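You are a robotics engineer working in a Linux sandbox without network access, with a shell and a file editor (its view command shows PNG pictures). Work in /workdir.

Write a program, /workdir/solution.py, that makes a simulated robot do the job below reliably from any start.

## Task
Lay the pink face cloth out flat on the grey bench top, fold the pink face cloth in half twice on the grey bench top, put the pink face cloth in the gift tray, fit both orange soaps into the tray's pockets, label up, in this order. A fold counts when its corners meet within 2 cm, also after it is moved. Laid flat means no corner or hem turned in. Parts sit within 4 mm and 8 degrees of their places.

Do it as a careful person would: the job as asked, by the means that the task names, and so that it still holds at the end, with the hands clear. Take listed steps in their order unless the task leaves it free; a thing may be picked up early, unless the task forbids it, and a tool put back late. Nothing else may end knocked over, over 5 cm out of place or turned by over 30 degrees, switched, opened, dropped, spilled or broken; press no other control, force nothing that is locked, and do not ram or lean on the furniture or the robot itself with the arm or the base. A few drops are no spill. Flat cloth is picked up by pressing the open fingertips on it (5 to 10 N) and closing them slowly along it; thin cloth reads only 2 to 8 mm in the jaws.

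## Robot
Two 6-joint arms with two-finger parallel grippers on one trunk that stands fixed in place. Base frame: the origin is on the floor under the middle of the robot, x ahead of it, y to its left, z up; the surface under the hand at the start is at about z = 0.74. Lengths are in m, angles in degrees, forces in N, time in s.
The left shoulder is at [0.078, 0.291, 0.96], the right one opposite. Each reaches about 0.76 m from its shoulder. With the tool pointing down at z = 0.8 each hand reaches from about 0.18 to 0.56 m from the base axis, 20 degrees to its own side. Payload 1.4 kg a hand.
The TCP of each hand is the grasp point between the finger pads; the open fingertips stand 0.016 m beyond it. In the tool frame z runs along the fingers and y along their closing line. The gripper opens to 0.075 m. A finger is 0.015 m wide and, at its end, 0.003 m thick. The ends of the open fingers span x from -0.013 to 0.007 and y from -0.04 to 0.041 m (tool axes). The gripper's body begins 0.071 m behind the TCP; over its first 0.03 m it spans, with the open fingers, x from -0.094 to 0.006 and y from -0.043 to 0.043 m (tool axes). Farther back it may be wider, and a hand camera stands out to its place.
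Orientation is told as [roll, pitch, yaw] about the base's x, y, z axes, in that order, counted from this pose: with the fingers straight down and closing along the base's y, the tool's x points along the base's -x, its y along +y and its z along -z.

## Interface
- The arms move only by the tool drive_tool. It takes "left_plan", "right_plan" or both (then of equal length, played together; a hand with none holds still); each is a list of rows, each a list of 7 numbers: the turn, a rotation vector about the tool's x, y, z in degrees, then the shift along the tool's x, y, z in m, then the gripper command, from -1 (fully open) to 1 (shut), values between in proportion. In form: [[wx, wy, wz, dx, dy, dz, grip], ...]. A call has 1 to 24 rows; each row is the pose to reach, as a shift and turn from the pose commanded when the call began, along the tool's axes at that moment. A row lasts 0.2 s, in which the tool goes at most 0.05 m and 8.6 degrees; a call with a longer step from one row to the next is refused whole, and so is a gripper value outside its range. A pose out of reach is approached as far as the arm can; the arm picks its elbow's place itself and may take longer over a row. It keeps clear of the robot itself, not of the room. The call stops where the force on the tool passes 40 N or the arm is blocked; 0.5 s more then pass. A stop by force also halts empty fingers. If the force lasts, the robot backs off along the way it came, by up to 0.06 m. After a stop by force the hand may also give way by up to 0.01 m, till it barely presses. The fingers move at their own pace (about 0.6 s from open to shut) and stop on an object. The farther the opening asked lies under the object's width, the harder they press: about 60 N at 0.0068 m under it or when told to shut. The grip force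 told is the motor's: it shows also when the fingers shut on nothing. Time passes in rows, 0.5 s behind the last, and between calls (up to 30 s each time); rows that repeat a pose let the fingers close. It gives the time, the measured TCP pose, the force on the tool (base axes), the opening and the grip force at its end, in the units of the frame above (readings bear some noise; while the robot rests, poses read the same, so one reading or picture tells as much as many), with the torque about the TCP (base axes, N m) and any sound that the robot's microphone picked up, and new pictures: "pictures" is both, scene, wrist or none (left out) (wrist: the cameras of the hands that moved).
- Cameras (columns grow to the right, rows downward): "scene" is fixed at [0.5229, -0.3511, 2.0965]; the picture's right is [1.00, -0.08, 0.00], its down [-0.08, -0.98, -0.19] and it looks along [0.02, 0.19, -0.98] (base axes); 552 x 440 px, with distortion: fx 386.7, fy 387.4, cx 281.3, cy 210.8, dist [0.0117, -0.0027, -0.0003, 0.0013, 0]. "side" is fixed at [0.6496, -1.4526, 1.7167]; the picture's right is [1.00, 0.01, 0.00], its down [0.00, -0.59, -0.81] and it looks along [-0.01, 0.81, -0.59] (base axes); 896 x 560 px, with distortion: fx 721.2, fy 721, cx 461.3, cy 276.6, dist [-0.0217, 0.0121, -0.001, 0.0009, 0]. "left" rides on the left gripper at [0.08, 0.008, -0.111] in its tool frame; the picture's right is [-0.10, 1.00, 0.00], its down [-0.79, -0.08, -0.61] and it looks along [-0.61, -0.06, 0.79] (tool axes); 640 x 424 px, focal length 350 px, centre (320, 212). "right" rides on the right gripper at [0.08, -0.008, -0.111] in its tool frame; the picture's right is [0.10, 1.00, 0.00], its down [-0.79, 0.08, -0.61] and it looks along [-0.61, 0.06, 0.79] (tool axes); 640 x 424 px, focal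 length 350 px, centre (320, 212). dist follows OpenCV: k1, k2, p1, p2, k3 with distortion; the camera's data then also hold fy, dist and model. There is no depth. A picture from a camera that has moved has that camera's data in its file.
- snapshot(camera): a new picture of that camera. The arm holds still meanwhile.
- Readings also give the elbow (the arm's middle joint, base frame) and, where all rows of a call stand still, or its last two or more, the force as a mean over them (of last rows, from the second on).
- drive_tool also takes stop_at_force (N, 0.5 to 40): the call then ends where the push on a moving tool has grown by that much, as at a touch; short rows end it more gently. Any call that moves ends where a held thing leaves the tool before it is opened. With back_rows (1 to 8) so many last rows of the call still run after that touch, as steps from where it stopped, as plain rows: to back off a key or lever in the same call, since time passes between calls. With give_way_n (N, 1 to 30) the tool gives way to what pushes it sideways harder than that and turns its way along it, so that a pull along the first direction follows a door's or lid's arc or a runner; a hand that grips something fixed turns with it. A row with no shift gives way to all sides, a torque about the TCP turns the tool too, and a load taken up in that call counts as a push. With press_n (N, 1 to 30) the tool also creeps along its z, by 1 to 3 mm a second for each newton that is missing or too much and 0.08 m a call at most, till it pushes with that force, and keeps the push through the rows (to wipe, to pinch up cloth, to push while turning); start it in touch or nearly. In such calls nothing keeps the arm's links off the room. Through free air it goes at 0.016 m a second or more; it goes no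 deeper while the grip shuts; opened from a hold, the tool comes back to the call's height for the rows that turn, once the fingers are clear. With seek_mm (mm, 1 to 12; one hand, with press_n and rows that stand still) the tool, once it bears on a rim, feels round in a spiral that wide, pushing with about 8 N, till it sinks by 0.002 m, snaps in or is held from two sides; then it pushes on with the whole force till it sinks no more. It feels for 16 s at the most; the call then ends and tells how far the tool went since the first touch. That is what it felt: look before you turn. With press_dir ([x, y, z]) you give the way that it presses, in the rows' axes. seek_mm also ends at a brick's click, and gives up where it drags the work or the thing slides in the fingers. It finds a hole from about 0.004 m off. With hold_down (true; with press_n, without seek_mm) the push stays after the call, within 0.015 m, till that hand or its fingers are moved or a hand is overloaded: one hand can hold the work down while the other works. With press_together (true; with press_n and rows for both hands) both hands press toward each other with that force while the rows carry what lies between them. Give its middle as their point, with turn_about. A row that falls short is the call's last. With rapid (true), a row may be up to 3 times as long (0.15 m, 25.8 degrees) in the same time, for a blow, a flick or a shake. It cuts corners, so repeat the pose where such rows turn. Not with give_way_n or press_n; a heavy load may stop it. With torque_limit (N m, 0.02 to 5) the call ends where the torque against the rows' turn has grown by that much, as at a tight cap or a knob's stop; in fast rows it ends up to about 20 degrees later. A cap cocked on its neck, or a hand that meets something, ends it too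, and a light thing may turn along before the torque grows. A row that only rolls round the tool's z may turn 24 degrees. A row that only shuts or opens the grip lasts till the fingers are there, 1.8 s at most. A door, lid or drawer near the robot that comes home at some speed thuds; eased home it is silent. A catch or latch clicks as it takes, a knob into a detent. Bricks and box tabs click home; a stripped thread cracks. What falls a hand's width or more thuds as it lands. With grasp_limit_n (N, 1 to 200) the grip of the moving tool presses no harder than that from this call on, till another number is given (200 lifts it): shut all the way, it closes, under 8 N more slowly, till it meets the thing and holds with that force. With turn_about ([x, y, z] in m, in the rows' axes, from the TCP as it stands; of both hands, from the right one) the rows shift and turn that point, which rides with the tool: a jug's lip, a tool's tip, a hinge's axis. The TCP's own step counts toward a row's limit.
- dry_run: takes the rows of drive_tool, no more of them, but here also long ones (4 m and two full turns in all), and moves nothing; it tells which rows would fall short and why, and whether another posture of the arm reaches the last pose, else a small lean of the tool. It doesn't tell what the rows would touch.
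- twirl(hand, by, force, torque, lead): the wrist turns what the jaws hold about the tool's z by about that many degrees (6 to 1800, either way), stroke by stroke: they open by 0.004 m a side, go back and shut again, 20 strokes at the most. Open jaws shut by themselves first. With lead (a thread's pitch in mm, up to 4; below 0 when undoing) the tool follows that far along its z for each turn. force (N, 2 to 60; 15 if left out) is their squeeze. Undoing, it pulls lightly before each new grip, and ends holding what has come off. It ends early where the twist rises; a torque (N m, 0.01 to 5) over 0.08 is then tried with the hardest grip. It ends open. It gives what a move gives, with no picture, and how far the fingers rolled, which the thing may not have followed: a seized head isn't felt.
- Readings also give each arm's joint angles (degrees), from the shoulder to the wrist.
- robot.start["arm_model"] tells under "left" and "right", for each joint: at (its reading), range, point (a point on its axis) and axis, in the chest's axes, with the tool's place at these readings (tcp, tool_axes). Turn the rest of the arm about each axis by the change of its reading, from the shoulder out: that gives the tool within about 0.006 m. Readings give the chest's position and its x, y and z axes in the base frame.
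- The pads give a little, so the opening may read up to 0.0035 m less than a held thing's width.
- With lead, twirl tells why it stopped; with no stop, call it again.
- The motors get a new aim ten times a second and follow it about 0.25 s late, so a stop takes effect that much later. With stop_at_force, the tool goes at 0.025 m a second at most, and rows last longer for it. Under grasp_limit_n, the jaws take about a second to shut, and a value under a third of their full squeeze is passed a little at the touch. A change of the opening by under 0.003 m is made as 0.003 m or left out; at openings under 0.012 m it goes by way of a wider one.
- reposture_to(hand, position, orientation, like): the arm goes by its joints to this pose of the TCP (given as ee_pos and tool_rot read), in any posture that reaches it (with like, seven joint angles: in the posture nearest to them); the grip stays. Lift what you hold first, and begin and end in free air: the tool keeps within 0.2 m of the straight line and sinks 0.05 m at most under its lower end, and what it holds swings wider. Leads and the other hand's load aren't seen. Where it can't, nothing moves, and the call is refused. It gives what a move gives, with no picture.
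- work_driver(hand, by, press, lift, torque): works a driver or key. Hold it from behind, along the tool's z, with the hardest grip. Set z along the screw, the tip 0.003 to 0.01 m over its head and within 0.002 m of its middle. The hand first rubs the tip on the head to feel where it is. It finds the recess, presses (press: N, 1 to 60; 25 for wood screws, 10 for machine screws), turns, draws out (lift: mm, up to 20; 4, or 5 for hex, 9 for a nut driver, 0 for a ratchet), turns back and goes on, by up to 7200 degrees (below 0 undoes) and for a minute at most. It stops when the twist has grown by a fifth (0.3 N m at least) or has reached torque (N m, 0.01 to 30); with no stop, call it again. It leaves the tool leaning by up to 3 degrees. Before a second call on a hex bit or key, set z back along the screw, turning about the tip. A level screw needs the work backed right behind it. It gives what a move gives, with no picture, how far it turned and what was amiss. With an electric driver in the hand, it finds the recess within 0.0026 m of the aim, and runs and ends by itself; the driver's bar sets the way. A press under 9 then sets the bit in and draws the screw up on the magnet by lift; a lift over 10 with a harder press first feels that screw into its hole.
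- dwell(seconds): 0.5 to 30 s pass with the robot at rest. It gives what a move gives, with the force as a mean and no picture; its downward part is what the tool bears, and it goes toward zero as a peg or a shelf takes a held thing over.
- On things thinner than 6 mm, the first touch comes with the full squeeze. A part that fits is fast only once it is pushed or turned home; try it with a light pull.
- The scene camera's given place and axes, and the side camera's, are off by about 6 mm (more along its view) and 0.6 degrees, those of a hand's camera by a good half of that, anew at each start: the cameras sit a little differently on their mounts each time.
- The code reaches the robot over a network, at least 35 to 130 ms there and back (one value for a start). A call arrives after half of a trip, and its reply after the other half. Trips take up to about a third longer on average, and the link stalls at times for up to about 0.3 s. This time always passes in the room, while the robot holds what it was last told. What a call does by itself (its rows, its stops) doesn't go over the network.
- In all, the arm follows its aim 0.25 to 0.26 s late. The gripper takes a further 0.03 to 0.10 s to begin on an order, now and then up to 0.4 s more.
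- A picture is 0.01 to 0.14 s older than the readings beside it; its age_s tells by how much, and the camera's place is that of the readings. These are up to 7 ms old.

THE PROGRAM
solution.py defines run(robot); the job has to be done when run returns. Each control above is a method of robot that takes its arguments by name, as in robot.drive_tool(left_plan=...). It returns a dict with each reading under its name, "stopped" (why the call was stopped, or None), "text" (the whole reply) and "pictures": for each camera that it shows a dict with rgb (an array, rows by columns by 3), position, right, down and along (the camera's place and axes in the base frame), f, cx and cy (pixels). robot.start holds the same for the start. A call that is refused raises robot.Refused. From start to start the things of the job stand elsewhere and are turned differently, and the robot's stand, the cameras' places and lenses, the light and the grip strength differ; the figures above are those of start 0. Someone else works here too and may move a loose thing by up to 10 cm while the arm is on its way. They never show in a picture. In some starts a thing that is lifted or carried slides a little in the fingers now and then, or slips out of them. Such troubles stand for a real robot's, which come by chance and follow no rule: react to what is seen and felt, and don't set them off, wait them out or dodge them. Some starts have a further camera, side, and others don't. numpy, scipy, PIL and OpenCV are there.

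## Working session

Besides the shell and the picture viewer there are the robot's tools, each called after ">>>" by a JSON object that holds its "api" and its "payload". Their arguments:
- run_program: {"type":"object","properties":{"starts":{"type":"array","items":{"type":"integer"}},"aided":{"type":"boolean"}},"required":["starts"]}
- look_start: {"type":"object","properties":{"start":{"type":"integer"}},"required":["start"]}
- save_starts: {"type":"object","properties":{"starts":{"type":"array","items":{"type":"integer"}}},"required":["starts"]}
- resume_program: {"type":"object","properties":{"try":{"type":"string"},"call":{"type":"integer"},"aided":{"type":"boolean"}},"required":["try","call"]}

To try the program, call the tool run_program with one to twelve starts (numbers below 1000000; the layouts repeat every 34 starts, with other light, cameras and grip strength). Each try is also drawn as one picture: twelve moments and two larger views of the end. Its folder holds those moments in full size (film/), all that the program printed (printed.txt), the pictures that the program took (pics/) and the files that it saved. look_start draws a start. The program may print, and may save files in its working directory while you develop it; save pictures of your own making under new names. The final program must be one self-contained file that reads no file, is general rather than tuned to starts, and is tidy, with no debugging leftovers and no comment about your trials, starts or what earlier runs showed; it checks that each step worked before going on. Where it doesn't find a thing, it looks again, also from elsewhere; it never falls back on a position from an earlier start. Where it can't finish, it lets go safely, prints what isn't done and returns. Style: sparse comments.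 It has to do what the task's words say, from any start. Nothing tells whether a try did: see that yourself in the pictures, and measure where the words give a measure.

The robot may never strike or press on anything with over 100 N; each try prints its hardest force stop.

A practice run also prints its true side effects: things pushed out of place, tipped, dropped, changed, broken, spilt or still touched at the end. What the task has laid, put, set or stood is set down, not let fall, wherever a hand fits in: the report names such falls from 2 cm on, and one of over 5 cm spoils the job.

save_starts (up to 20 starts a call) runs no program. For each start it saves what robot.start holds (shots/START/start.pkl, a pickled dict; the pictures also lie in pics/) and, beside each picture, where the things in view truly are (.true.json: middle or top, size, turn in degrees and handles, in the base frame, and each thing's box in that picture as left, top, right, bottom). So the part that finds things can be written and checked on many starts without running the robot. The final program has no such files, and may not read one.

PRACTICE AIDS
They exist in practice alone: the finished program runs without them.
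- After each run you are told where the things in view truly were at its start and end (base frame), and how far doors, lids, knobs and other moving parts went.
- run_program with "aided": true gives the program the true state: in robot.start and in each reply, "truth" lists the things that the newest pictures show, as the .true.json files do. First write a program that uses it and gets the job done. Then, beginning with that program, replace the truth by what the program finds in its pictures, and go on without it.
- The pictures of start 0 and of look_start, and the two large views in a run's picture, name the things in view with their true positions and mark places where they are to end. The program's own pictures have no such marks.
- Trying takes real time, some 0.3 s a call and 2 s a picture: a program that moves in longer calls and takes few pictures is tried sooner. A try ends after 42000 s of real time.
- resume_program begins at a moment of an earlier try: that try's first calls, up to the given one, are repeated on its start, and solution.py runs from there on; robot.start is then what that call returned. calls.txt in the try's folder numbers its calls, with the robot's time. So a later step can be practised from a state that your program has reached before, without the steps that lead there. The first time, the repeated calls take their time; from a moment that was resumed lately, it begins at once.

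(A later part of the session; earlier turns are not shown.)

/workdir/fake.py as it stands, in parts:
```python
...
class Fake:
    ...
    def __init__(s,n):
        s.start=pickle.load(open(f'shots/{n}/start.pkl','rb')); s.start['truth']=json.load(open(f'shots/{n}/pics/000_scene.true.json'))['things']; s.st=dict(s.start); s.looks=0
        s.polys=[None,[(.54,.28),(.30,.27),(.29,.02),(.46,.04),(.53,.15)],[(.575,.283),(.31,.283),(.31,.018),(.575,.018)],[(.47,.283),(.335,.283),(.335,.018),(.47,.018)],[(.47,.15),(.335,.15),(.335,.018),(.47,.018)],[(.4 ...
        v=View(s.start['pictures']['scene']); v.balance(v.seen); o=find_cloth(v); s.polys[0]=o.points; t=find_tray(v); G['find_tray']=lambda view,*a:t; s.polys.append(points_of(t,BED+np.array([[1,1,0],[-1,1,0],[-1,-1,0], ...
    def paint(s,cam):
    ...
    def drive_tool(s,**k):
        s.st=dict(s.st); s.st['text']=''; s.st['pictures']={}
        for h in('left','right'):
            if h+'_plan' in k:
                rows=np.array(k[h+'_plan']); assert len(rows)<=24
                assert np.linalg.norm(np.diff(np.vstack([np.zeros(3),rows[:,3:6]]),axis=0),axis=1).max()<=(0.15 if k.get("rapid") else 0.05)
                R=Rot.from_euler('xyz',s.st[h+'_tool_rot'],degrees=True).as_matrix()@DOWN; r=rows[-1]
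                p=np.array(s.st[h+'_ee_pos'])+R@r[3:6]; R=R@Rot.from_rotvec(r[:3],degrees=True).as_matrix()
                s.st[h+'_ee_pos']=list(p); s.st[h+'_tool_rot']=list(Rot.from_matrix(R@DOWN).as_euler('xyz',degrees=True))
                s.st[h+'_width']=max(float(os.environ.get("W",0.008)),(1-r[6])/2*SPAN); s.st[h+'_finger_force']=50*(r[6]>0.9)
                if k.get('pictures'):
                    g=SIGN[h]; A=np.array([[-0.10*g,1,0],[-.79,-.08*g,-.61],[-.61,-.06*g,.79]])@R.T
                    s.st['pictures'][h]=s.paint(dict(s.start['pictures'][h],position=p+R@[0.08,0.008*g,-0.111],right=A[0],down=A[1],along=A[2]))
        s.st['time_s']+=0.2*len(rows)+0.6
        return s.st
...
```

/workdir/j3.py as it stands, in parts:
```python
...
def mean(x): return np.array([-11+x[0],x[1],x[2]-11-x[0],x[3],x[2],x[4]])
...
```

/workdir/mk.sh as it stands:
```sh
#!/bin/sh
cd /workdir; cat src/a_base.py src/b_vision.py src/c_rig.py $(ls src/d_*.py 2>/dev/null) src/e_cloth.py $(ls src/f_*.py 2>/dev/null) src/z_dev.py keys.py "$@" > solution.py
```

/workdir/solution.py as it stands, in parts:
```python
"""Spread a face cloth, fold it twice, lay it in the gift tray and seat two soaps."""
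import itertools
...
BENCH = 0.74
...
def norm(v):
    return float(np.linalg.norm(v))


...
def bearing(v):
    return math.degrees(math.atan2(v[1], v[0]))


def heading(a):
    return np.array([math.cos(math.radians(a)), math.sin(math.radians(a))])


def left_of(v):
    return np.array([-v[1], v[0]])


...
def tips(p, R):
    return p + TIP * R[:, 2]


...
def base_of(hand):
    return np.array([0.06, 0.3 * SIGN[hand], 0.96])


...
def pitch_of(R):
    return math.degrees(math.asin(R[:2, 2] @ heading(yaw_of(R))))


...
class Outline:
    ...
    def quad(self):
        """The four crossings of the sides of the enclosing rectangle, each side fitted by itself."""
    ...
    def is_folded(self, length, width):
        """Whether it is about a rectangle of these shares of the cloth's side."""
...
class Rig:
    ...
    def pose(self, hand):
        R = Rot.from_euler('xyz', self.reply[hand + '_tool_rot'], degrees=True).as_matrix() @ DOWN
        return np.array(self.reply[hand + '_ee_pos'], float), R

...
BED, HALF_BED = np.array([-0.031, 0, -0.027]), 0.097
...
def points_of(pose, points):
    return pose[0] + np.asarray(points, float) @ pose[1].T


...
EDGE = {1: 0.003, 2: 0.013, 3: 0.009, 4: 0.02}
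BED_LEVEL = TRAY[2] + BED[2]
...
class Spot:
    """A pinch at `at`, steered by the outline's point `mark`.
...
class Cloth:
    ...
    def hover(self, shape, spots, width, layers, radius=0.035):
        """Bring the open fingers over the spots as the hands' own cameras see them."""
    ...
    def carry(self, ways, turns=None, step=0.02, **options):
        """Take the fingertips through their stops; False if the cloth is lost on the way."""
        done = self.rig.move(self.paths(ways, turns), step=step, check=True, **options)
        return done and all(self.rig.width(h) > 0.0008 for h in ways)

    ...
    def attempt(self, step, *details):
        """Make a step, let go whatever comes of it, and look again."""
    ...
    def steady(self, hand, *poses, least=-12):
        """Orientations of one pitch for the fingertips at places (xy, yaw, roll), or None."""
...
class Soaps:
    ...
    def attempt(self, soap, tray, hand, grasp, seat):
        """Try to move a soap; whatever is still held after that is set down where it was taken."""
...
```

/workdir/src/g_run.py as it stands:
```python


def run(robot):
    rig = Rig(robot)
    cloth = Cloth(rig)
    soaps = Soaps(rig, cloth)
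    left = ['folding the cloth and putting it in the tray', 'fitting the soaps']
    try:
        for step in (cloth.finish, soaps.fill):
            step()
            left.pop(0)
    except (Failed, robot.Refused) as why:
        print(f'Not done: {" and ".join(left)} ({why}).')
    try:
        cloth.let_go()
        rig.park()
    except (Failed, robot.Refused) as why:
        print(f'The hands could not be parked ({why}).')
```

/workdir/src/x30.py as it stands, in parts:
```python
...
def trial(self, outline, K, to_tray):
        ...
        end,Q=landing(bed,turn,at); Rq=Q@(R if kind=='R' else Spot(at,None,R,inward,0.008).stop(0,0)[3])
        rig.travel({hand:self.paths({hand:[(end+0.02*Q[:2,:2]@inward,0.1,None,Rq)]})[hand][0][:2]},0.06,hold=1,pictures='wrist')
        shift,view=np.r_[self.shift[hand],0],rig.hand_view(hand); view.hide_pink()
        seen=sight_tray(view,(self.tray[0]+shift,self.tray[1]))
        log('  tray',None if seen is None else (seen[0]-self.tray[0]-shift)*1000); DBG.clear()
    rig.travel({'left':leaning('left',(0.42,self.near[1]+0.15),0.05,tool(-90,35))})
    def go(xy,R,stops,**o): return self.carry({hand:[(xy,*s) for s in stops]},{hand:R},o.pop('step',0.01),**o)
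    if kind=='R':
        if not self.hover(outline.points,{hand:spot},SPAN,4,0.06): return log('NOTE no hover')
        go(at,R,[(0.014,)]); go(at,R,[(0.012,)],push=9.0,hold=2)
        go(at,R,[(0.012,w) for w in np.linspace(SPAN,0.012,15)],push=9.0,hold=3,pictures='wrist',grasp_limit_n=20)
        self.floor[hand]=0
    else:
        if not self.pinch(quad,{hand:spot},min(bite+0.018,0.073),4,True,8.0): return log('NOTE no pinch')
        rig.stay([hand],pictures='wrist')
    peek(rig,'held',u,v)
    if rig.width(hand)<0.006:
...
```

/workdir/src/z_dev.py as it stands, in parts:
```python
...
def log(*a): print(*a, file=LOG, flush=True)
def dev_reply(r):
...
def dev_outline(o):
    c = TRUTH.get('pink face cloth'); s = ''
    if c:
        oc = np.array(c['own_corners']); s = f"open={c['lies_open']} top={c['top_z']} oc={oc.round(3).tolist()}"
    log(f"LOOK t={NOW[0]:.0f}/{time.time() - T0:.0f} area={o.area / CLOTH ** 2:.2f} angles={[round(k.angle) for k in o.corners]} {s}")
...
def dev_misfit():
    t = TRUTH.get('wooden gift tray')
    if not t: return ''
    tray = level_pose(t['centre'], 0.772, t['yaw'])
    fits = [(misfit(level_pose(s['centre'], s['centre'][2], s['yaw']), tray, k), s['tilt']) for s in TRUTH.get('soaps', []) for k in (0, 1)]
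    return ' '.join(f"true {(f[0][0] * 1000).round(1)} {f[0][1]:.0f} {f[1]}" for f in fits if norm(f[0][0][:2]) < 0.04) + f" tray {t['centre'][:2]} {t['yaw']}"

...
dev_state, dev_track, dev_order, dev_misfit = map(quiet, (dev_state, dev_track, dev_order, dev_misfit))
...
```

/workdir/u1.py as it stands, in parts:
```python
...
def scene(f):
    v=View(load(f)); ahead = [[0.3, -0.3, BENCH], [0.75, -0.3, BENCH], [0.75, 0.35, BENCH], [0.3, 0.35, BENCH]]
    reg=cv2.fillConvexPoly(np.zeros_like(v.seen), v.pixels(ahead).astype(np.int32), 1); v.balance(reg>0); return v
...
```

```bash
cd /workdir && cat > src/x55.py <<'E'
real_run=run
def dev_bed(tag, job):
    t=TRUTH['gift tray']; c=TRUTH['pink face cloth']; oc=np.array(c['own_corners']); P=VAR['pairs']
    oc=oc[[P['right'][1],P['right'][0],P['left'][0],P['left'][1]]]
    a=t['yaw']+90*round((bearing(job.spine)-t['yaw'])/90); B=np.array([heading(a),heading(a+90)])
    rel=(oc[:,:2]-t['top'][:2])@B.T*1000; r=lambda x:np.round(x).astype(int).tolist()
    log('JOG',tag,'ABCD',r(rel),'z',r((oc[:,2]-BENCH)*1000),'max',round(max(norm(p-q) for p in rel for q in rel),1),'mid',r((np.array(c['centre'][:2])-t['top'][:2])@B.T*1000),'top',r((c['top_z']-BENCH)*1000),'open',c['lies_open'],'tray',t['top'][:2],t['yaw'])
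def closed_edges(job, outline):
    view=job.rig.scene[1]; u=job.spine; axes=np.array([u,left_of(u)])
    pts=outline.points+(view.at[:2]-outline.points)*0.017/(view.at[2]-BENCH)
    rel=(pts-points_of(job.tray,BED)[:2])@axes.T; mid=(rel.min(0)+rel.max(0))/2
    far=[np.median(rel[(abs(rel[:,1-k]-mid[1-k])<0.04)&(rel[:,k]>mid[k]),k]) for k in (0,1)]
    near=[np.median(rel[(abs(rel[:,1-k]-mid[1-k])<0.04)&(rel[:,k]<mid[k]),k]) for k in (0,1)]
    log('EDGES far',(np.array(far)*1000).round(1),'near',(np.array(near)*1000).round(1))
    return np.array(far),axes
def jog(job, outline, size, back, push):
    rig,hand=job.rig,'right'
    far,axes=closed_edges(job,outline); quad=outline.quad()
    at=quad.mean(0)+back*axes.sum(0); to=at+np.minimum(np.array(size)-HALF_BED-far,0)@axes
    yaw=bearing(at-base_of(hand)[:2]); turns=job.steady(hand,(at,yaw,0),(to,yaw,0)); turn={hand:turns[0]}
    z=job.floor[hand]+BED_LEVEL
    if not job.hover(quad,{hand:Spot(at,quad.mean(0),turns[0])},0.056,5,0.07): return log('NOTE no hover')
    job.carry({hand:[(at,z+0.018)]},turn,0.01); job.carry({hand:[(at,z+0.013)]},turn,push=push,hold=1,pictures='wrist'); dev_bed('pressed',job)
    p0=rig.pose(hand)[0]
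    job.carry({hand:[(to,z+0.013)]},turn,0.007,push=push,hold=2,pictures='wrist'); dev_bed('slid',job)
    log('MOVED',(axes@(rig.pose(hand)[0]-p0)[:2]*1000).round(1),'of',(axes@(to-at)*1000).round(1),'pitch',round(pitch_of(turns[0])))
    end=tips(*rig.pose(hand))[:2]-job.shift[hand]
    job.carry({hand:[(end,z+0.03),(end,z+0.06)]},turn,0.01,hold=1,pictures='wrist')
EDGE[5]=0.025
def run(robot):
    dev_reply(robot.start); VAR['cap']=CAP
    Soaps.fill=lambda self:None
    k=int(robot.start['pictures']['scene']['position'][0]*1e4)%4; back,push=[(0,4.0),(0.02,4.0),(0,1.5),(0.02,1.5)][k]; log('VARIANT',k,back,push)
    put=Cloth.put_in
    def put_in(self, outline):
        if not outline.is_folded(0.5,0.5): return outline
        VAR['cap']=CAP+300; outline=put(self, outline); dev_bed('stowed',self)
        for size in ((0.132,0.128),(0.124,0.120)):
            outline=self.attempt(jog,self,outline,size,back,push); dev_bed(f'done{size[0]}',self)
        closed_edges(self,outline)
        raise TimeoutError
    Cloth.put_in=put_in
    try: real_run(robot)
    except TimeoutError: pass
    except Exception: log('  | EXC',traceback.format_exc()[-600:])
    log('END',NOW[0],dev_misfit())
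CAP=260
E
./mk.sh src/g_run.py src/x55.py && python3 -c "import ast;ast.parse(open('solution.py').read())" && grep -h "^BED" runs/089_*/log.txt runs/088_*/log.txt | cut -c1-80; cat fake.py | head -50
```

```text
BED along -72.0 75.0 across -83.0 59.0 area 0.267 overhang -0.014 tray [ 0.542 -
BED along -65.0 77.0 across -86.0 69.0 area 0.246 overhang -0.012 tray [ 0.445 -
BED along -78.0 75.0 across -69.0 78.0 area 0.274 overhang -0.02 tray [ 0.467 -0
BED along -84.0 60.0 across -80.0 64.0 area 0.264 overhang -0.015 tray [ 0.436 -
BED along -66.0 80.0 across -96.0 51.0 area 0.256 overhang -0.002 tray [ 0.527 -
BED along -65.0 73.0 across -85.0 60.0 area 0.249 overhang -0.011 tray [ 0.488 -
BED along -71.0 76.0 across -85.0 63.0 area 0.27 overhang -0.014 tray [ 0.52  -0
BED along -78.0 69.0 across -83.0 54.0 area 0.261 overhang -0.014 tray [ 0.578 -
BED along -86.0 69.0 across -100.0 56.0 area 0.265 overhang 0.001 tray [ 0.501 -
BED along -73.0 70.0 across -68.0 69.0 area 0.253 overhang -0.021 tray [ 0.485 -
BED along -67.0 80.0 across -90.0 50.0 area 0.258 overhang -0.009 tray [ 0.524 -
BED along -86.0 67.0 across -92.0 57.0 area 0.264 overhang -0.003 tray [ 0.473 -
BED along -68.0 79.0 across -86.0 53.0 area 0.262 overhang -0.011 tray [ 0.542 -
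BED along -69.0 75.0 across -90.0 59.0 area 0.255 overhang -0.008 tray [ 0.445 -
BED along -83.0 66.0 across -86.0 66.0 area 0.27 overhang -0.013 tray [ 0.467 -0
BED along -81.0 66.0 across -80.0 59.0 area 0.268 overhang -0.018 tray [ 0.436 -
BED along -81.0 78.0 across -103.0 52.0 area 0.269 overhang 0.006 tray [ 0.527 -
BED along -82.0 75.0 across -86.0 67.0 area 0.257 overhang -0.01 tray [ 0.488 -0
BED along -66.0 75.0 across -83.0 61.0 area 0.259 overhang -0.015 tray [ 0.52  -
BED along -74.0 74.0 across -83.0 54.0 area 0.26 overhang -0.014 tray [ 0.578 -0
BED along -80.0 72.0 across -84.0 59.0 area 0.269 overhang -0.014 tray [ 0.501 -
BED along -78.0 68.0 across -79.0 57.0 area 0.254 overhang -0.02 tray [ 0.484 -0
BED along -65.0 81.0 across -94.0 57.0 area 0.263 overhang -0.001 tray [ 0.524 -
BED along -81.0 69.0 across -90.0 47.0 area 0.258 overhang -0.006 tray [ 0.473 -
# dry check: kinematic robot with a painted flat cloth
import pickle,json,sys,numpy as np,cv2
G={}; exec(open('solution.py').read(),G); globals().update({k:v for k,v in G.items() if not k.startswith('__')})
import os
SEQ=eval(os.environ.get('SEQ','[0,1,2,3,4]'))
class Fake:
    class Refused(Exception): pass
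    def __init__(s,n):
        s.start=pickle.load(open(f'shots/{n}/start.pkl','rb')); s.start['truth']=json.load(open(f'shots/{n}/pics/000_scene.true.json'))['things']; s.st=dict(s.start); s.looks=0
        s.polys=[None,[(.54,.28),(.30,.27),(.29,.02),(.46,.04),(.53,.15)],[(.575,.283),(.31,.283),(.31,.018),(.575,.018)],[(.47,.283),(.335,.283),(.335,.018),(.47,.018)],[(.47,.15),(.335,.15),(.335,.018),(.47,.018)],[(.415,.128),(.28,.128),(.28,-.008),(.415,-.008)]]
        v=View(s.start['pictures']['scene']); v.balance(v.seen); o=find_cloth(v); s.polys[0]=o.points; t=find_tray(v); G['find_tray']=lambda view,*a:t; s.polys.append(points_of(t,BED+np.array([[1,1,0],[-1,1,0],[-1,-1,0],[1,-1,0]])*0.068)[:,:2])
    def paint(s,cam):
        cam=dict(cam); im=np.full(cam['rgb'].shape,150,np.uint8); P=np.array(s.polys[SEQ[min(max(s.looks-1,0),len(SEQ)-1)]]); P=np.vstack([np.linspace(a,b,30) for a,b in zip(P,np.roll(P,-1,0))])
        cv2.fillPoly(im,[np.clip(View(cam).pixels(np.c_[P,np.full(len(P),0.743)]),-5000,5000).astype(np.int32)],(220,160,162)); cam['rgb']=im; return cam
    def drive_tool(s,**k):
        s.st=dict(s.st); s.st['text']=''; s.st['pictures']={}
        for h in('left','right'):
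            if h+'_plan' in k:
                rows=np.array(k[h+'_plan']); assert len(rows)<=24
                assert np.linalg.norm(np.diff(np.vstack([np.zeros(3),rows[:,3:6]]),axis=0),axis=1).max()<=(0.15 if k.get("rapid") else 0.05)
                R=Rot.from_euler('xyz',s.st[h+'_tool_rot'],degrees=True).as_matrix()@DOWN; r=rows[-1]
                p=np.array(s.st[h+'_ee_pos'])+R@r[3:6]; R=R@Rot.from_rotvec(r[:3],degrees=True).as_matrix()
                s.st[h+'_ee_pos']=list(p); s.st[h+'_tool_rot']=list(Rot.from_matrix(R@DOWN).as_euler('xyz',degrees=True))
                s.st[h+'_width']=max(float(os.environ.get("W",0.008)),(1-r[6])/2*SPAN); s.st[h+'_finger_force']=50*(r[6]>0.9)
                if k.get('pictures'):
                    g=SIGN[h]; A=np.array([[-0.10*g,1,0],[-.79,-.08*g,-.61],[-.61,-.06*g,.79]])@R.T
                    s.st['pictures'][h]=s.paint(dict(s.start['pictures'][h],position=p+R@[0.08,0.008*g,-0.111],right=A[0],down=A[1],along=A[2]))
        s.st['time_s']+=0.2*len(rows)+0.6
        return s.st
    def reposture_to(s,hand,position,orientation):
        s.st=dict(s.st); s.st[hand+'_ee_pos']=position; s.st[hand+'_tool_rot']=orientation; return s.st
    def dry_run(s,**k):
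        assert all(len(v)<=24 for v in k.values()); return dict(text='every row is in reach')
    def snapshot(s,camera):
        s.looks+=camera=='scene'; return dict(truth=s.start['truth'],text='',pictures={camera:s.paint(s.start['pictures'][camera])})
for n in map(int,sys.argv[1:]):
    f=Fake(n); G['run'](f); print(n,f.st['time_s'])
```

```bash
cd /workdir && W=0.0104 SEQ="[0,1,2,3,4,4,6]" python3 fake.py 4; grep -a "JOG\|EDGES\|MOVED\|EXC\|NOTE" log.txt | cut -c1-250 | tail
```

```text
4 316.59999999999985
JOG pressed ABCD [[273, -306], [297, -148], [434, -150], [406, -268]] z [3, 3, 6, 2] max 224.7 mid [373, -263] top 53 open 0.48 tray [0.438, -0.208] -79.0
JOG slid ABCD [[273, -306], [297, -148], [434, -150], [406, -268]] z [3, 3, 6, 2] max 224.7 mid [373, -263] top 53 open 0.48 tray [0.438, -0.208] -79.0
MOVED [-33.9 -38.8] of [-33.6 -38.4] pitch 0
JOG done0.132 ABCD [[273, -306], [297, -148], [434, -150], [406, -268]] z [3, 3, 6, 2] max 224.7 mid [373, -263] top 53 open 0.48 tray [0.438, -0.208] -79.0
EDGES far [68.6 69.4] near [-68.5 -68.4]
JOG pressed ABCD [[273, -306], [297, -148], [434, -150], [406, -268]] z [3, 3, 6, 2] max 224.7 mid [373, -263] top 53 open 0.48 tray [0.438, -0.208] -79.0
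JOG slid ABCD [[273, -306], [297, -148], [434, -150], [406, -268]] z [3, 3, 6, 2] max 224.7 mid [373, -263] top 53 open 0.48 tray [0.438, -0.208] -79.0
MOVED [-41.8 -46.8] of [-41.6 -46.4] pitch 0
JOG done0.124 ABCD [[273, -306], [297, -148], [434, -150], [406, -268]] z [3, 3, 6, 2] max 224.7 mid [373, -263] top 53 open 0.48 tray [0.438, -0.208] -79.0
EDGES far [68.6 69.4] near [-68.5 -68.4]
```

>>> {"api": "run_program", "payload": {"starts": [241,243,244,247,251,252,253,254,255,257,258,259], "aided": true}}

```text
start 241: the program ran to its end; ended at 299 s after 220 calls; force stops 0; side effects: none; picture: runs/092_start241/film.png
truly, at the start (base frame, m): pink face cloth middle [0.609, 0.209, 0.757], its own corners [[0.583, 0.229, 0.743], [0.484, 0.196, 0.745], [0.522, 0.184, 0.76], [0.68, 0.132, 0.744]], 36% lying open; grey bench top top [0.545, -0.18, 0.74], turned -90.0 degrees; gift tray top [0.497, -0.19, 0.745], turned -136.0 degrees; wooden gift tray middle [0.475, -0.211, 0.756], turned -136.0 degrees; lemongrass guest soap middle [0.235, -0.256, 0.754], turned -84.0 degrees; lemongrass guest soap middle [0.244, -0.333, 0.754], turned -84.0 degrees; white soap tray middle [0.24, -0.295, 0.744], turned -84.0 degrees
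truly, at the end (base frame, m): pink face cloth middle [0.404, 0.115, 0.755], its own corners [[0.433, 0.24, 0.751], [0.423, 0.25, 0.744], [0.393, 0.015, 0.779], [0.385, 0.004, 0.789]], 37% lying open; grey bench top top [0.545, -0.18, 0.74], turned -90.0 degrees; gift tray top [0.497, -0.19, 0.745], turned -136.0 degrees; wooden gift tray middle [0.475, -0.211, 0.756], turned -136.0 degrees; lemongrass guest soap middle [0.235, -0.256, 0.754], turned -84.0 degrees; lemongrass guest soap middle [0.244, -0.333, 0.754], turned -84.0 degrees; white soap tray middle [0.24, -0.295, 0.744], turned -84.0 degrees

start 243: the program ran to its end; ended at 311 s after 234 calls; force stops 0; side effects: none; picture: runs/092_start243/film.png
truly, at the start (base frame, m): pink face cloth middle [0.594, 0.407, 0.757], its own corners [[0.586, 0.433, 0.743], [0.467, 0.4, 0.745], [0.505, 0.36, 0.759], [0.668, 0.336, 0.743]], 39% lying open; grey bench top top [0.595, -0.03, 0.74], turned -90.0 degrees; gift tray top [0.557, -0.186, 0.745], turned -109.0 degrees; wooden gift tray middle [0.547, -0.215, 0.756], turned -109.0 degrees; lemongrass guest soap middle [0.295, -0.103, 0.754], turned -91.0 degrees; lemongrass guest soap middle [0.294, -0.181, 0.754], turned -91.0 degrees; white soap tray middle [0.295, -0.142, 0.744], turned -91.0 degrees
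truly, at the end (base frame, m): pink face cloth middle [0.571, -0.202, 0.758], its own corners [[0.622, -0.273, 0.765], [0.613, -0.285, 0.764], [0.609, -0.284, 0.748], [0.613, -0.272, 0.748]], 26% lying open; grey bench top top [0.595, -0.03, 0.74], turned -90.0 degrees; gift tray top [0.556, -0.187, 0.745], turned -109.0 degrees; wooden gift tray middle [0.546, -0.216, 0.756], turned -109.0 degrees; lemongrass guest soap middle [0.295, -0.103, 0.754], turned -91.0 degrees; lemongrass guest soap middle [0.294, -0.181, 0.754], turned -91.0 degrees; white soap tray middle [0.295, -0.142, 0.744], turned -91.0 degrees

start 244: the program ran to its end; ended at 287 s after 232 calls; force stops 0; side effects: none; picture: runs/092_start244/film.png
truly, at the start (base frame, m): pink face cloth middle [0.563, 0.284, 0.758], its own corners [[0.553, 0.309, 0.742], [0.437, 0.252, 0.745], [0.486, 0.219, 0.762], [0.647, 0.232, 0.743]], 38% lying open; grey bench top top [0.545, -0.18, 0.74], turned -90.0 degrees; gift tray top [0.489, -0.25, 0.745], turned -167.0 degrees; wooden gift tray middle [0.459, -0.257, 0.756], turned -167.0 degrees; lemongrass guest soap middle [0.235, -0.226, 0.754], turned -102.0 degrees; lemongrass guest soap middle [0.219, -0.302, 0.754], turned -102.0 degrees; white soap tray middle [0.227, -0.264, 0.744], turned -102.0 degrees
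truly, at the end (base frame, m): pink face cloth middle [0.471, -0.284, 0.761], its own corners [[0.43, -0.359, 0.769], [0.418, -0.359, 0.75], [0.443, -0.348, 0.748], [0.452, -0.348, 0.748]], 26% lying open; grey bench top top [0.545, -0.18, 0.74], turned -90.0 degrees; gift tray top [0.488, -0.25, 0.745], turned -167.0 degrees; wooden gift tray middle [0.458, -0.257, 0.756], turned -167.0 degrees; lemongrass guest soap middle [0.235, -0.226, 0.754], turned -102.0 degrees; lemongrass guest soap middle [0.219, -0.302, 0.754], turned -102.0 degrees; white soap tray middle [0.227, -0.264, 0.744], turned -102.0 degrees

start 247: the program ran to its end; ended at 354 s after 257 calls; force stops 1, the hardest at 42 N; side effects: none; picture: runs/092_start247/film.png
truly, at the start (base frame, m): pink face cloth middle [0.583, 0.406, 0.758], its own corners [[0.58, 0.433, 0.743], [0.454, 0.407, 0.745], [0.494, 0.385, 0.762], [0.651, 0.328, 0.743]], 37% lying open; grey bench top top [0.595, -0.03, 0.74], turned -90.0 degrees; gift tray top [0.553, -0.059, 0.745], turned -146.0 degrees; wooden gift tray middle [0.527, -0.076, 0.756], turned -146.0 degrees; lemongrass guest soap middle [0.293, -0.106, 0.754], turned -103.0 degrees; lemongrass guest soap middle [0.276, -0.182, 0.754], turned -103.0 degrees; white soap tray middle [0.285, -0.144, 0.744], turned -103.0 degrees
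truly, at the end (base frame, m): pink face cloth middle [0.553, -0.099, 0.76], its own corners [[0.538, -0.174, 0.783], [0.535, -0.185, 0.782], [0.552, -0.185, 0.784], [0.549, -0.175, 0.748]], 26% lying open; grey bench top top [0.595, -0.03, 0.74], turned -90.0 degrees; gift tray top [0.552, -0.06, 0.745], turned -147.0 degrees; wooden gift tray middle [0.526, -0.077, 0.756], turned -147.0 degrees; lemongrass guest soap middle [0.293, -0.106, 0.754], turned -103.0 degrees; lemongrass guest soap middle [0.276, -0.182, 0.754], turned -103.0 degrees; white soap tray middle [0.285, -0.144, 0.744], turned -103.0 degrees

start 251: the program ran to its end; ended at 307 s after 242 calls; force stops 0; side effects: none; picture: runs/092_start251/film.png
truly, at the start (base frame, m): pink face cloth middle [0.622, 0.338, 0.757], its own corners [[0.614, 0.366, 0.743], [0.495, 0.32, 0.747], [0.549, 0.249, 0.746], [0.71, 0.28, 0.743]], 41% lying open; grey bench top top [0.645, -0.13, 0.74], turned -90.0 degrees; gift tray top [0.522, -0.146, 0.745], turned -79.0 degrees; wooden gift tray middle [0.527, -0.176, 0.756], turned -79.0 degrees; lemongrass guest soap middle [0.336, -0.181, 0.754], turned -106.0 degrees; lemongrass guest soap middle [0.314, -0.256, 0.754], turned -106.0 degrees; white soap tray middle [0.325, -0.219, 0.744], turned -106.0 degrees
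truly, at the end (base frame, m): pink face cloth middle [0.505, -0.175, 0.759], its own corners [[0.463, -0.253, 0.764], [0.45, -0.25, 0.749], [0.462, -0.253, 0.748], [0.471, -0.241, 0.748]], 26% lying open; grey bench top top [0.645, -0.13, 0.74], turned -90.0 degrees; gift tray top [0.521, -0.146, 0.745], turned -79.0 degrees; wooden gift tray middle [0.527, -0.177, 0.756], turned -79.0 degrees; lemongrass guest soap middle [0.336, -0.181, 0.754], turned -106.0 degrees; lemongrass guest soap middle [0.314, -0.256, 0.754], turned -106.0 degrees; white soap tray middle [0.325, -0.219, 0.744], turned -106.0 degrees

start 252: the program ran to its end; ended at 287 s after 223 calls; force stops 0; side effects: none; picture: runs/092_start252/film.png
truly, at the start (base frame, m): pink face cloth middle [0.64, 0.214, 0.755], its own corners [[0.641, 0.245, 0.742], [0.519, 0.257, 0.746], [0.534, 0.127, 0.743], [0.698, 0.119, 0.743]], 48% lying open; grey bench top top [0.645, -0.23, 0.74], turned -90.0 degrees; gift tray top [0.6, -0.412, 0.745], turned 135.0 degrees; wooden gift tray middle [0.578, -0.39, 0.756], turned 135.0 degrees; lemongrass guest soap middle [0.33, -0.295, 0.754], turned -91.0 degrees; lemongrass guest soap middle [0.328, -0.373, 0.754], turned -91.0 degrees; white soap tray middle [0.329, -0.334, 0.744], turned -91.0 degrees
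truly, at the end (base frame, m): pink face cloth middle [0.602, -0.433, 0.759], its own corners [[0.605, -0.524, 0.765], [0.606, -0.525, 0.753], [0.6, -0.524, 0.748], [0.604, -0.504, 0.748]], 26% lying open; grey bench top top [0.645, -0.23, 0.74], turned -90.0 degrees; gift tray top [0.6, -0.412, 0.745], turned 135.0 degrees; wooden gift tray middle [0.578, -0.39, 0.756], turned 135.0 degrees; lemongrass guest soap middle [0.33, -0.295, 0.754], turned -91.0 degrees; lemongrass guest soap middle [0.328, -0.373, 0.754], turned -91.0 degrees; white soap tray middle [0.329, -0.334, 0.744], turned -91.0 degrees

start 253: the program ran to its end; ended at 339 s after 243 calls; force stops 0; side effects: none; picture: runs/092_start253/film.png
truly, at the start (base frame, m): pink face cloth middle [0.577, 0.357, 0.756], its own corners [[0.576, 0.386, 0.742], [0.455, 0.392, 0.747], [0.476, 0.28, 0.743], [0.635, 0.267, 0.743]], 45% lying open; grey bench top top [0.545, -0.08, 0.74], turned -90.0 degrees; gift tray top [0.455, -0.114, 0.745], turned -107.0 degrees; wooden gift tray middle [0.446, -0.144, 0.756], turned -107.0 degrees; lemongrass guest soap middle [0.247, -0.171, 0.754], turned -91.0 degrees; lemongrass guest soap middle [0.246, -0.249, 0.754], turned -91.0 degrees; white soap tray middle [0.247, -0.21, 0.744], turned -91.0 degrees
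truly, at the end (base frame, m): pink face cloth middle [0.477, -0.136, 0.759], its own corners [[0.517, -0.223, 0.759], [0.5, -0.223, 0.748], [0.513, -0.215, 0.748], [0.515, -0.18, 0.747]], 26% lying open; grey bench top top [0.545, -0.08, 0.74], turned -90.0 degrees; gift tray top [0.455, -0.114, 0.745], turned -107.0 degrees; wooden gift tray middle [0.446, -0.144, 0.756], turned -107.0 degrees; lemongrass guest soap middle [0.247, -0.171, 0.754], turned -91.0 degrees; lemongrass guest soap middle [0.246, -0.249, 0.754], turned -91.0 degrees; white soap tray middle [0.247, -0.21, 0.744], turned -91.0 degrees

start 254: the program ran to its end; ended at 284 s after 228 calls; force stops 0; side effects: none; picture: runs/092_start254/film.png
truly, at the start (base frame, m): pink face cloth middle [0.574, 0.228, 0.759], its own corners [[0.565, 0.249, 0.743], [0.452, 0.186, 0.745], [0.502, 0.162, 0.762], [0.665, 0.179, 0.744]], 36% lying open; grey bench top top [0.595, -0.23, 0.74], turned -90.0 degrees; gift tray top [0.531, -0.44, 0.745], turned -158.0 degrees; wooden gift tray middle [0.502, -0.452, 0.756], turned -158.0 degrees; lemongrass guest soap middle [0.29, -0.331, 0.754], turned -90.0 degrees; lemongrass guest soap middle [0.29, -0.409, 0.754], turned -90.0 degrees; white soap tray middle [0.29, -0.37, 0.744], turned -90.0 degrees
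truly, at the end (base frame, m): pink face cloth middle [0.524, -0.47, 0.759], its own corners [[0.489, -0.556, 0.767], [0.483, -0.551, 0.753], [0.486, -0.554, 0.748], [0.507, -0.543, 0.748]], 26% lying open; grey bench top top [0.595, -0.23, 0.74], turned -90.0 degrees; gift tray top [0.531, -0.44, 0.745], turned -158.0 degrees; wooden gift tray middle [0.502, -0.452, 0.756], turned -158.0 degrees; lemongrass guest soap middle [0.29, -0.331, 0.754], turned -90.0 degrees; lemongrass guest soap middle [0.29, -0.409, 0.754], turned -90.0 degrees; white soap tray middle [0.29, -0.37, 0.744], turned -90.0 degrees

start 255: the program ran to its end; ended at 279 s after 216 calls; force stops 0; side effects: none; picture: runs/092_start255/film.png
truly, at the start (base frame, m): pink face cloth middle [0.605, 0.187, 0.758], its own corners [[0.597, 0.212, 0.743], [0.477, 0.178, 0.745], [0.516, 0.142, 0.761], [0.68, 0.114, 0.743]], 38% lying open; grey bench top top [0.595, -0.23, 0.74], turned -90.0 degrees; gift tray top [0.544, -0.348, 0.745], turned -177.0 degrees; wooden gift tray middle [0.513, -0.35, 0.756], turned -177.0 degrees; lemongrass guest soap middle [0.294, -0.308, 0.754], turned -85.0 degrees; lemongrass guest soap middle [0.301, -0.386, 0.754], turned -85.0 degrees; white soap tray middle [0.297, -0.347, 0.744], turned -85.0 degrees
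truly, at the end (base frame, m): pink face cloth middle [0.532, -0.372, 0.759], its own corners [[0.477, -0.442, 0.765], [0.478, -0.447, 0.756], [0.476, -0.441, 0.748], [0.496, -0.434, 0.748]], 26% lying open; grey bench top top [0.595, -0.23, 0.74], turned -90.0 degrees; gift tray top [0.544, -0.349, 0.745], turned -177.0 degrees; wooden gift tray middle [0.513, -0.35, 0.756], turned -177.0 degrees; lemongrass guest soap middle [0.294, -0.308, 0.754], turned -85.0 degrees; lemongrass guest soap middle [0.301, -0.386, 0.754], turned -85.0 degrees; white soap tray middle [0.297, -0.347, 0.744], turned -85.0 degrees

start 257: the program ran to its end; ended at 288 s after 233 calls; force stops 0; side effects: none; picture: runs/092_start257/film.png
truly, at the start (base frame, m): pink face cloth middle [0.591, 0.442, 0.758], its own corners [[0.572, 0.466, 0.743], [0.465, 0.441, 0.745], [0.5, 0.43, 0.762], [0.657, 0.361, 0.743]], 37% lying open; grey bench top top [0.595, -0.03, 0.74], turned -90.0 degrees; gift tray top [0.479, -0.28, 0.745], turned 72.0 degrees; wooden gift tray middle [0.488, -0.251, 0.756], turned 72.0 degrees; lemongrass guest soap middle [0.292, -0.131, 0.754], turned -100.0 degrees; lemongrass guest soap middle [0.278, -0.208, 0.754], turned -100.0 degrees; white soap tray middle [0.285, -0.17, 0.744], turned -100.0 degrees
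truly, at the end (base frame, m): pink face cloth middle [0.494, -0.307, 0.76], its own corners [[0.523, -0.368, 0.748], [0.524, -0.388, 0.748], [0.517, -0.392, 0.749], [0.534, -0.395, 0.761]], 26% lying open; grey bench top top [0.595, -0.03, 0.74], turned -90.0 degrees; gift tray top [0.479, -0.28, 0.745], turned 72.0 degrees; wooden gift tray middle [0.488, -0.251, 0.756], turned 72.0 degrees; lemongrass guest soap middle [0.292, -0.131, 0.754], turned -100.0 degrees; lemongrass guest soap middle [0.278, -0.208, 0.754], turned -100.0 degrees; white soap tray middle [0.285, -0.17, 0.744], turned -100.0 degrees

start 258: the program ran to its end; ended at 271 s after 214 calls; force stops 0; side effects: none; picture: runs/092_start258/film.png
truly, at the start (base frame, m): pink face cloth middle [0.581, 0.247, 0.755], its own corners [[0.58, 0.279, 0.742], [0.459, 0.284, 0.748], [0.482, 0.154, 0.743], [0.641, 0.157, 0.743]], 47% lying open; grey bench top top [0.595, -0.18, 0.74], turned -90.0 degrees; gift tray top [0.473, -0.265, 0.745], turned -90.0 degrees; wooden gift tray middle [0.473, -0.296, 0.756], turned -90.0 degrees; lemongrass guest soap middle [0.282, -0.262, 0.754], turned -102.0 degrees; lemongrass guest soap middle [0.266, -0.338, 0.754], turned -102.0 degrees; white soap tray middle [0.274, -0.3, 0.744], turned -102.0 degrees
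truly, at the end (base frame, m): pink face cloth middle [0.491, -0.281, 0.759], its own corners [[0.564, -0.339, 0.764], [0.561, -0.345, 0.755], [0.555, -0.347, 0.748], [0.543, -0.325, 0.748]], 26% lying open; grey bench top top [0.595, -0.18, 0.74], turned -90.0 degrees; gift tray top [0.473, -0.265, 0.745], turned -90.0 degrees; wooden gift tray middle [0.473, -0.296, 0.756], turned -90.0 degrees; lemongrass guest soap middle [0.282, -0.262, 0.754], turned -102.0 degrees; lemongrass guest soap middle [0.266, -0.338, 0.754], turned -102.0 degrees; white soap tray middle [0.274, -0.3, 0.744], turned -102.0 degrees

start 259: the program ran to its end; ended at 273 s after 217 calls; force stops 0; side effects: none; picture: runs/092_start259/film.png
truly, at the start (base frame, m): pink face cloth middle [0.557, 0.273, 0.755], its own corners [[0.559, 0.304, 0.742], [0.438, 0.312, 0.748], [0.453, 0.185, 0.743], [0.614, 0.181, 0.743]], 47% lying open; grey bench top top [0.545, -0.13, 0.74], turned -90.0 degrees; gift tray top [0.505, -0.283, 0.745], turned -108.0 degrees; wooden gift tray middle [0.495, -0.313, 0.756], turned -108.0 degrees; lemongrass guest soap middle [0.234, -0.212, 0.754], turned -89.0 degrees; lemongrass guest soap middle [0.236, -0.29, 0.754], turned -89.0 degrees; white soap tray middle [0.235, -0.251, 0.744], turned -89.0 degrees
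truly, at the end (base frame, m): pink face cloth middle [0.518, -0.307, 0.759], its own corners [[0.561, -0.382, 0.763], [0.561, -0.392, 0.75], [0.564, -0.384, 0.748], [0.567, -0.36, 0.748]], 26% lying open; grey bench top top [0.545, -0.13, 0.74], turned -90.0 degrees; gift tray top [0.505, -0.284, 0.745], turned -108.0 degrees; wooden gift tray middle [0.495, -0.314, 0.756], turned -108.0 degrees; lemongrass guest soap middle [0.234, -0.212, 0.754], turned -89.0 degrees; lemongrass guest soap middle [0.236, -0.29, 0.754], turned -89.0 degrees; white soap tray middle [0.235, -0.251, 0.744], turned -89.0 degrees
```

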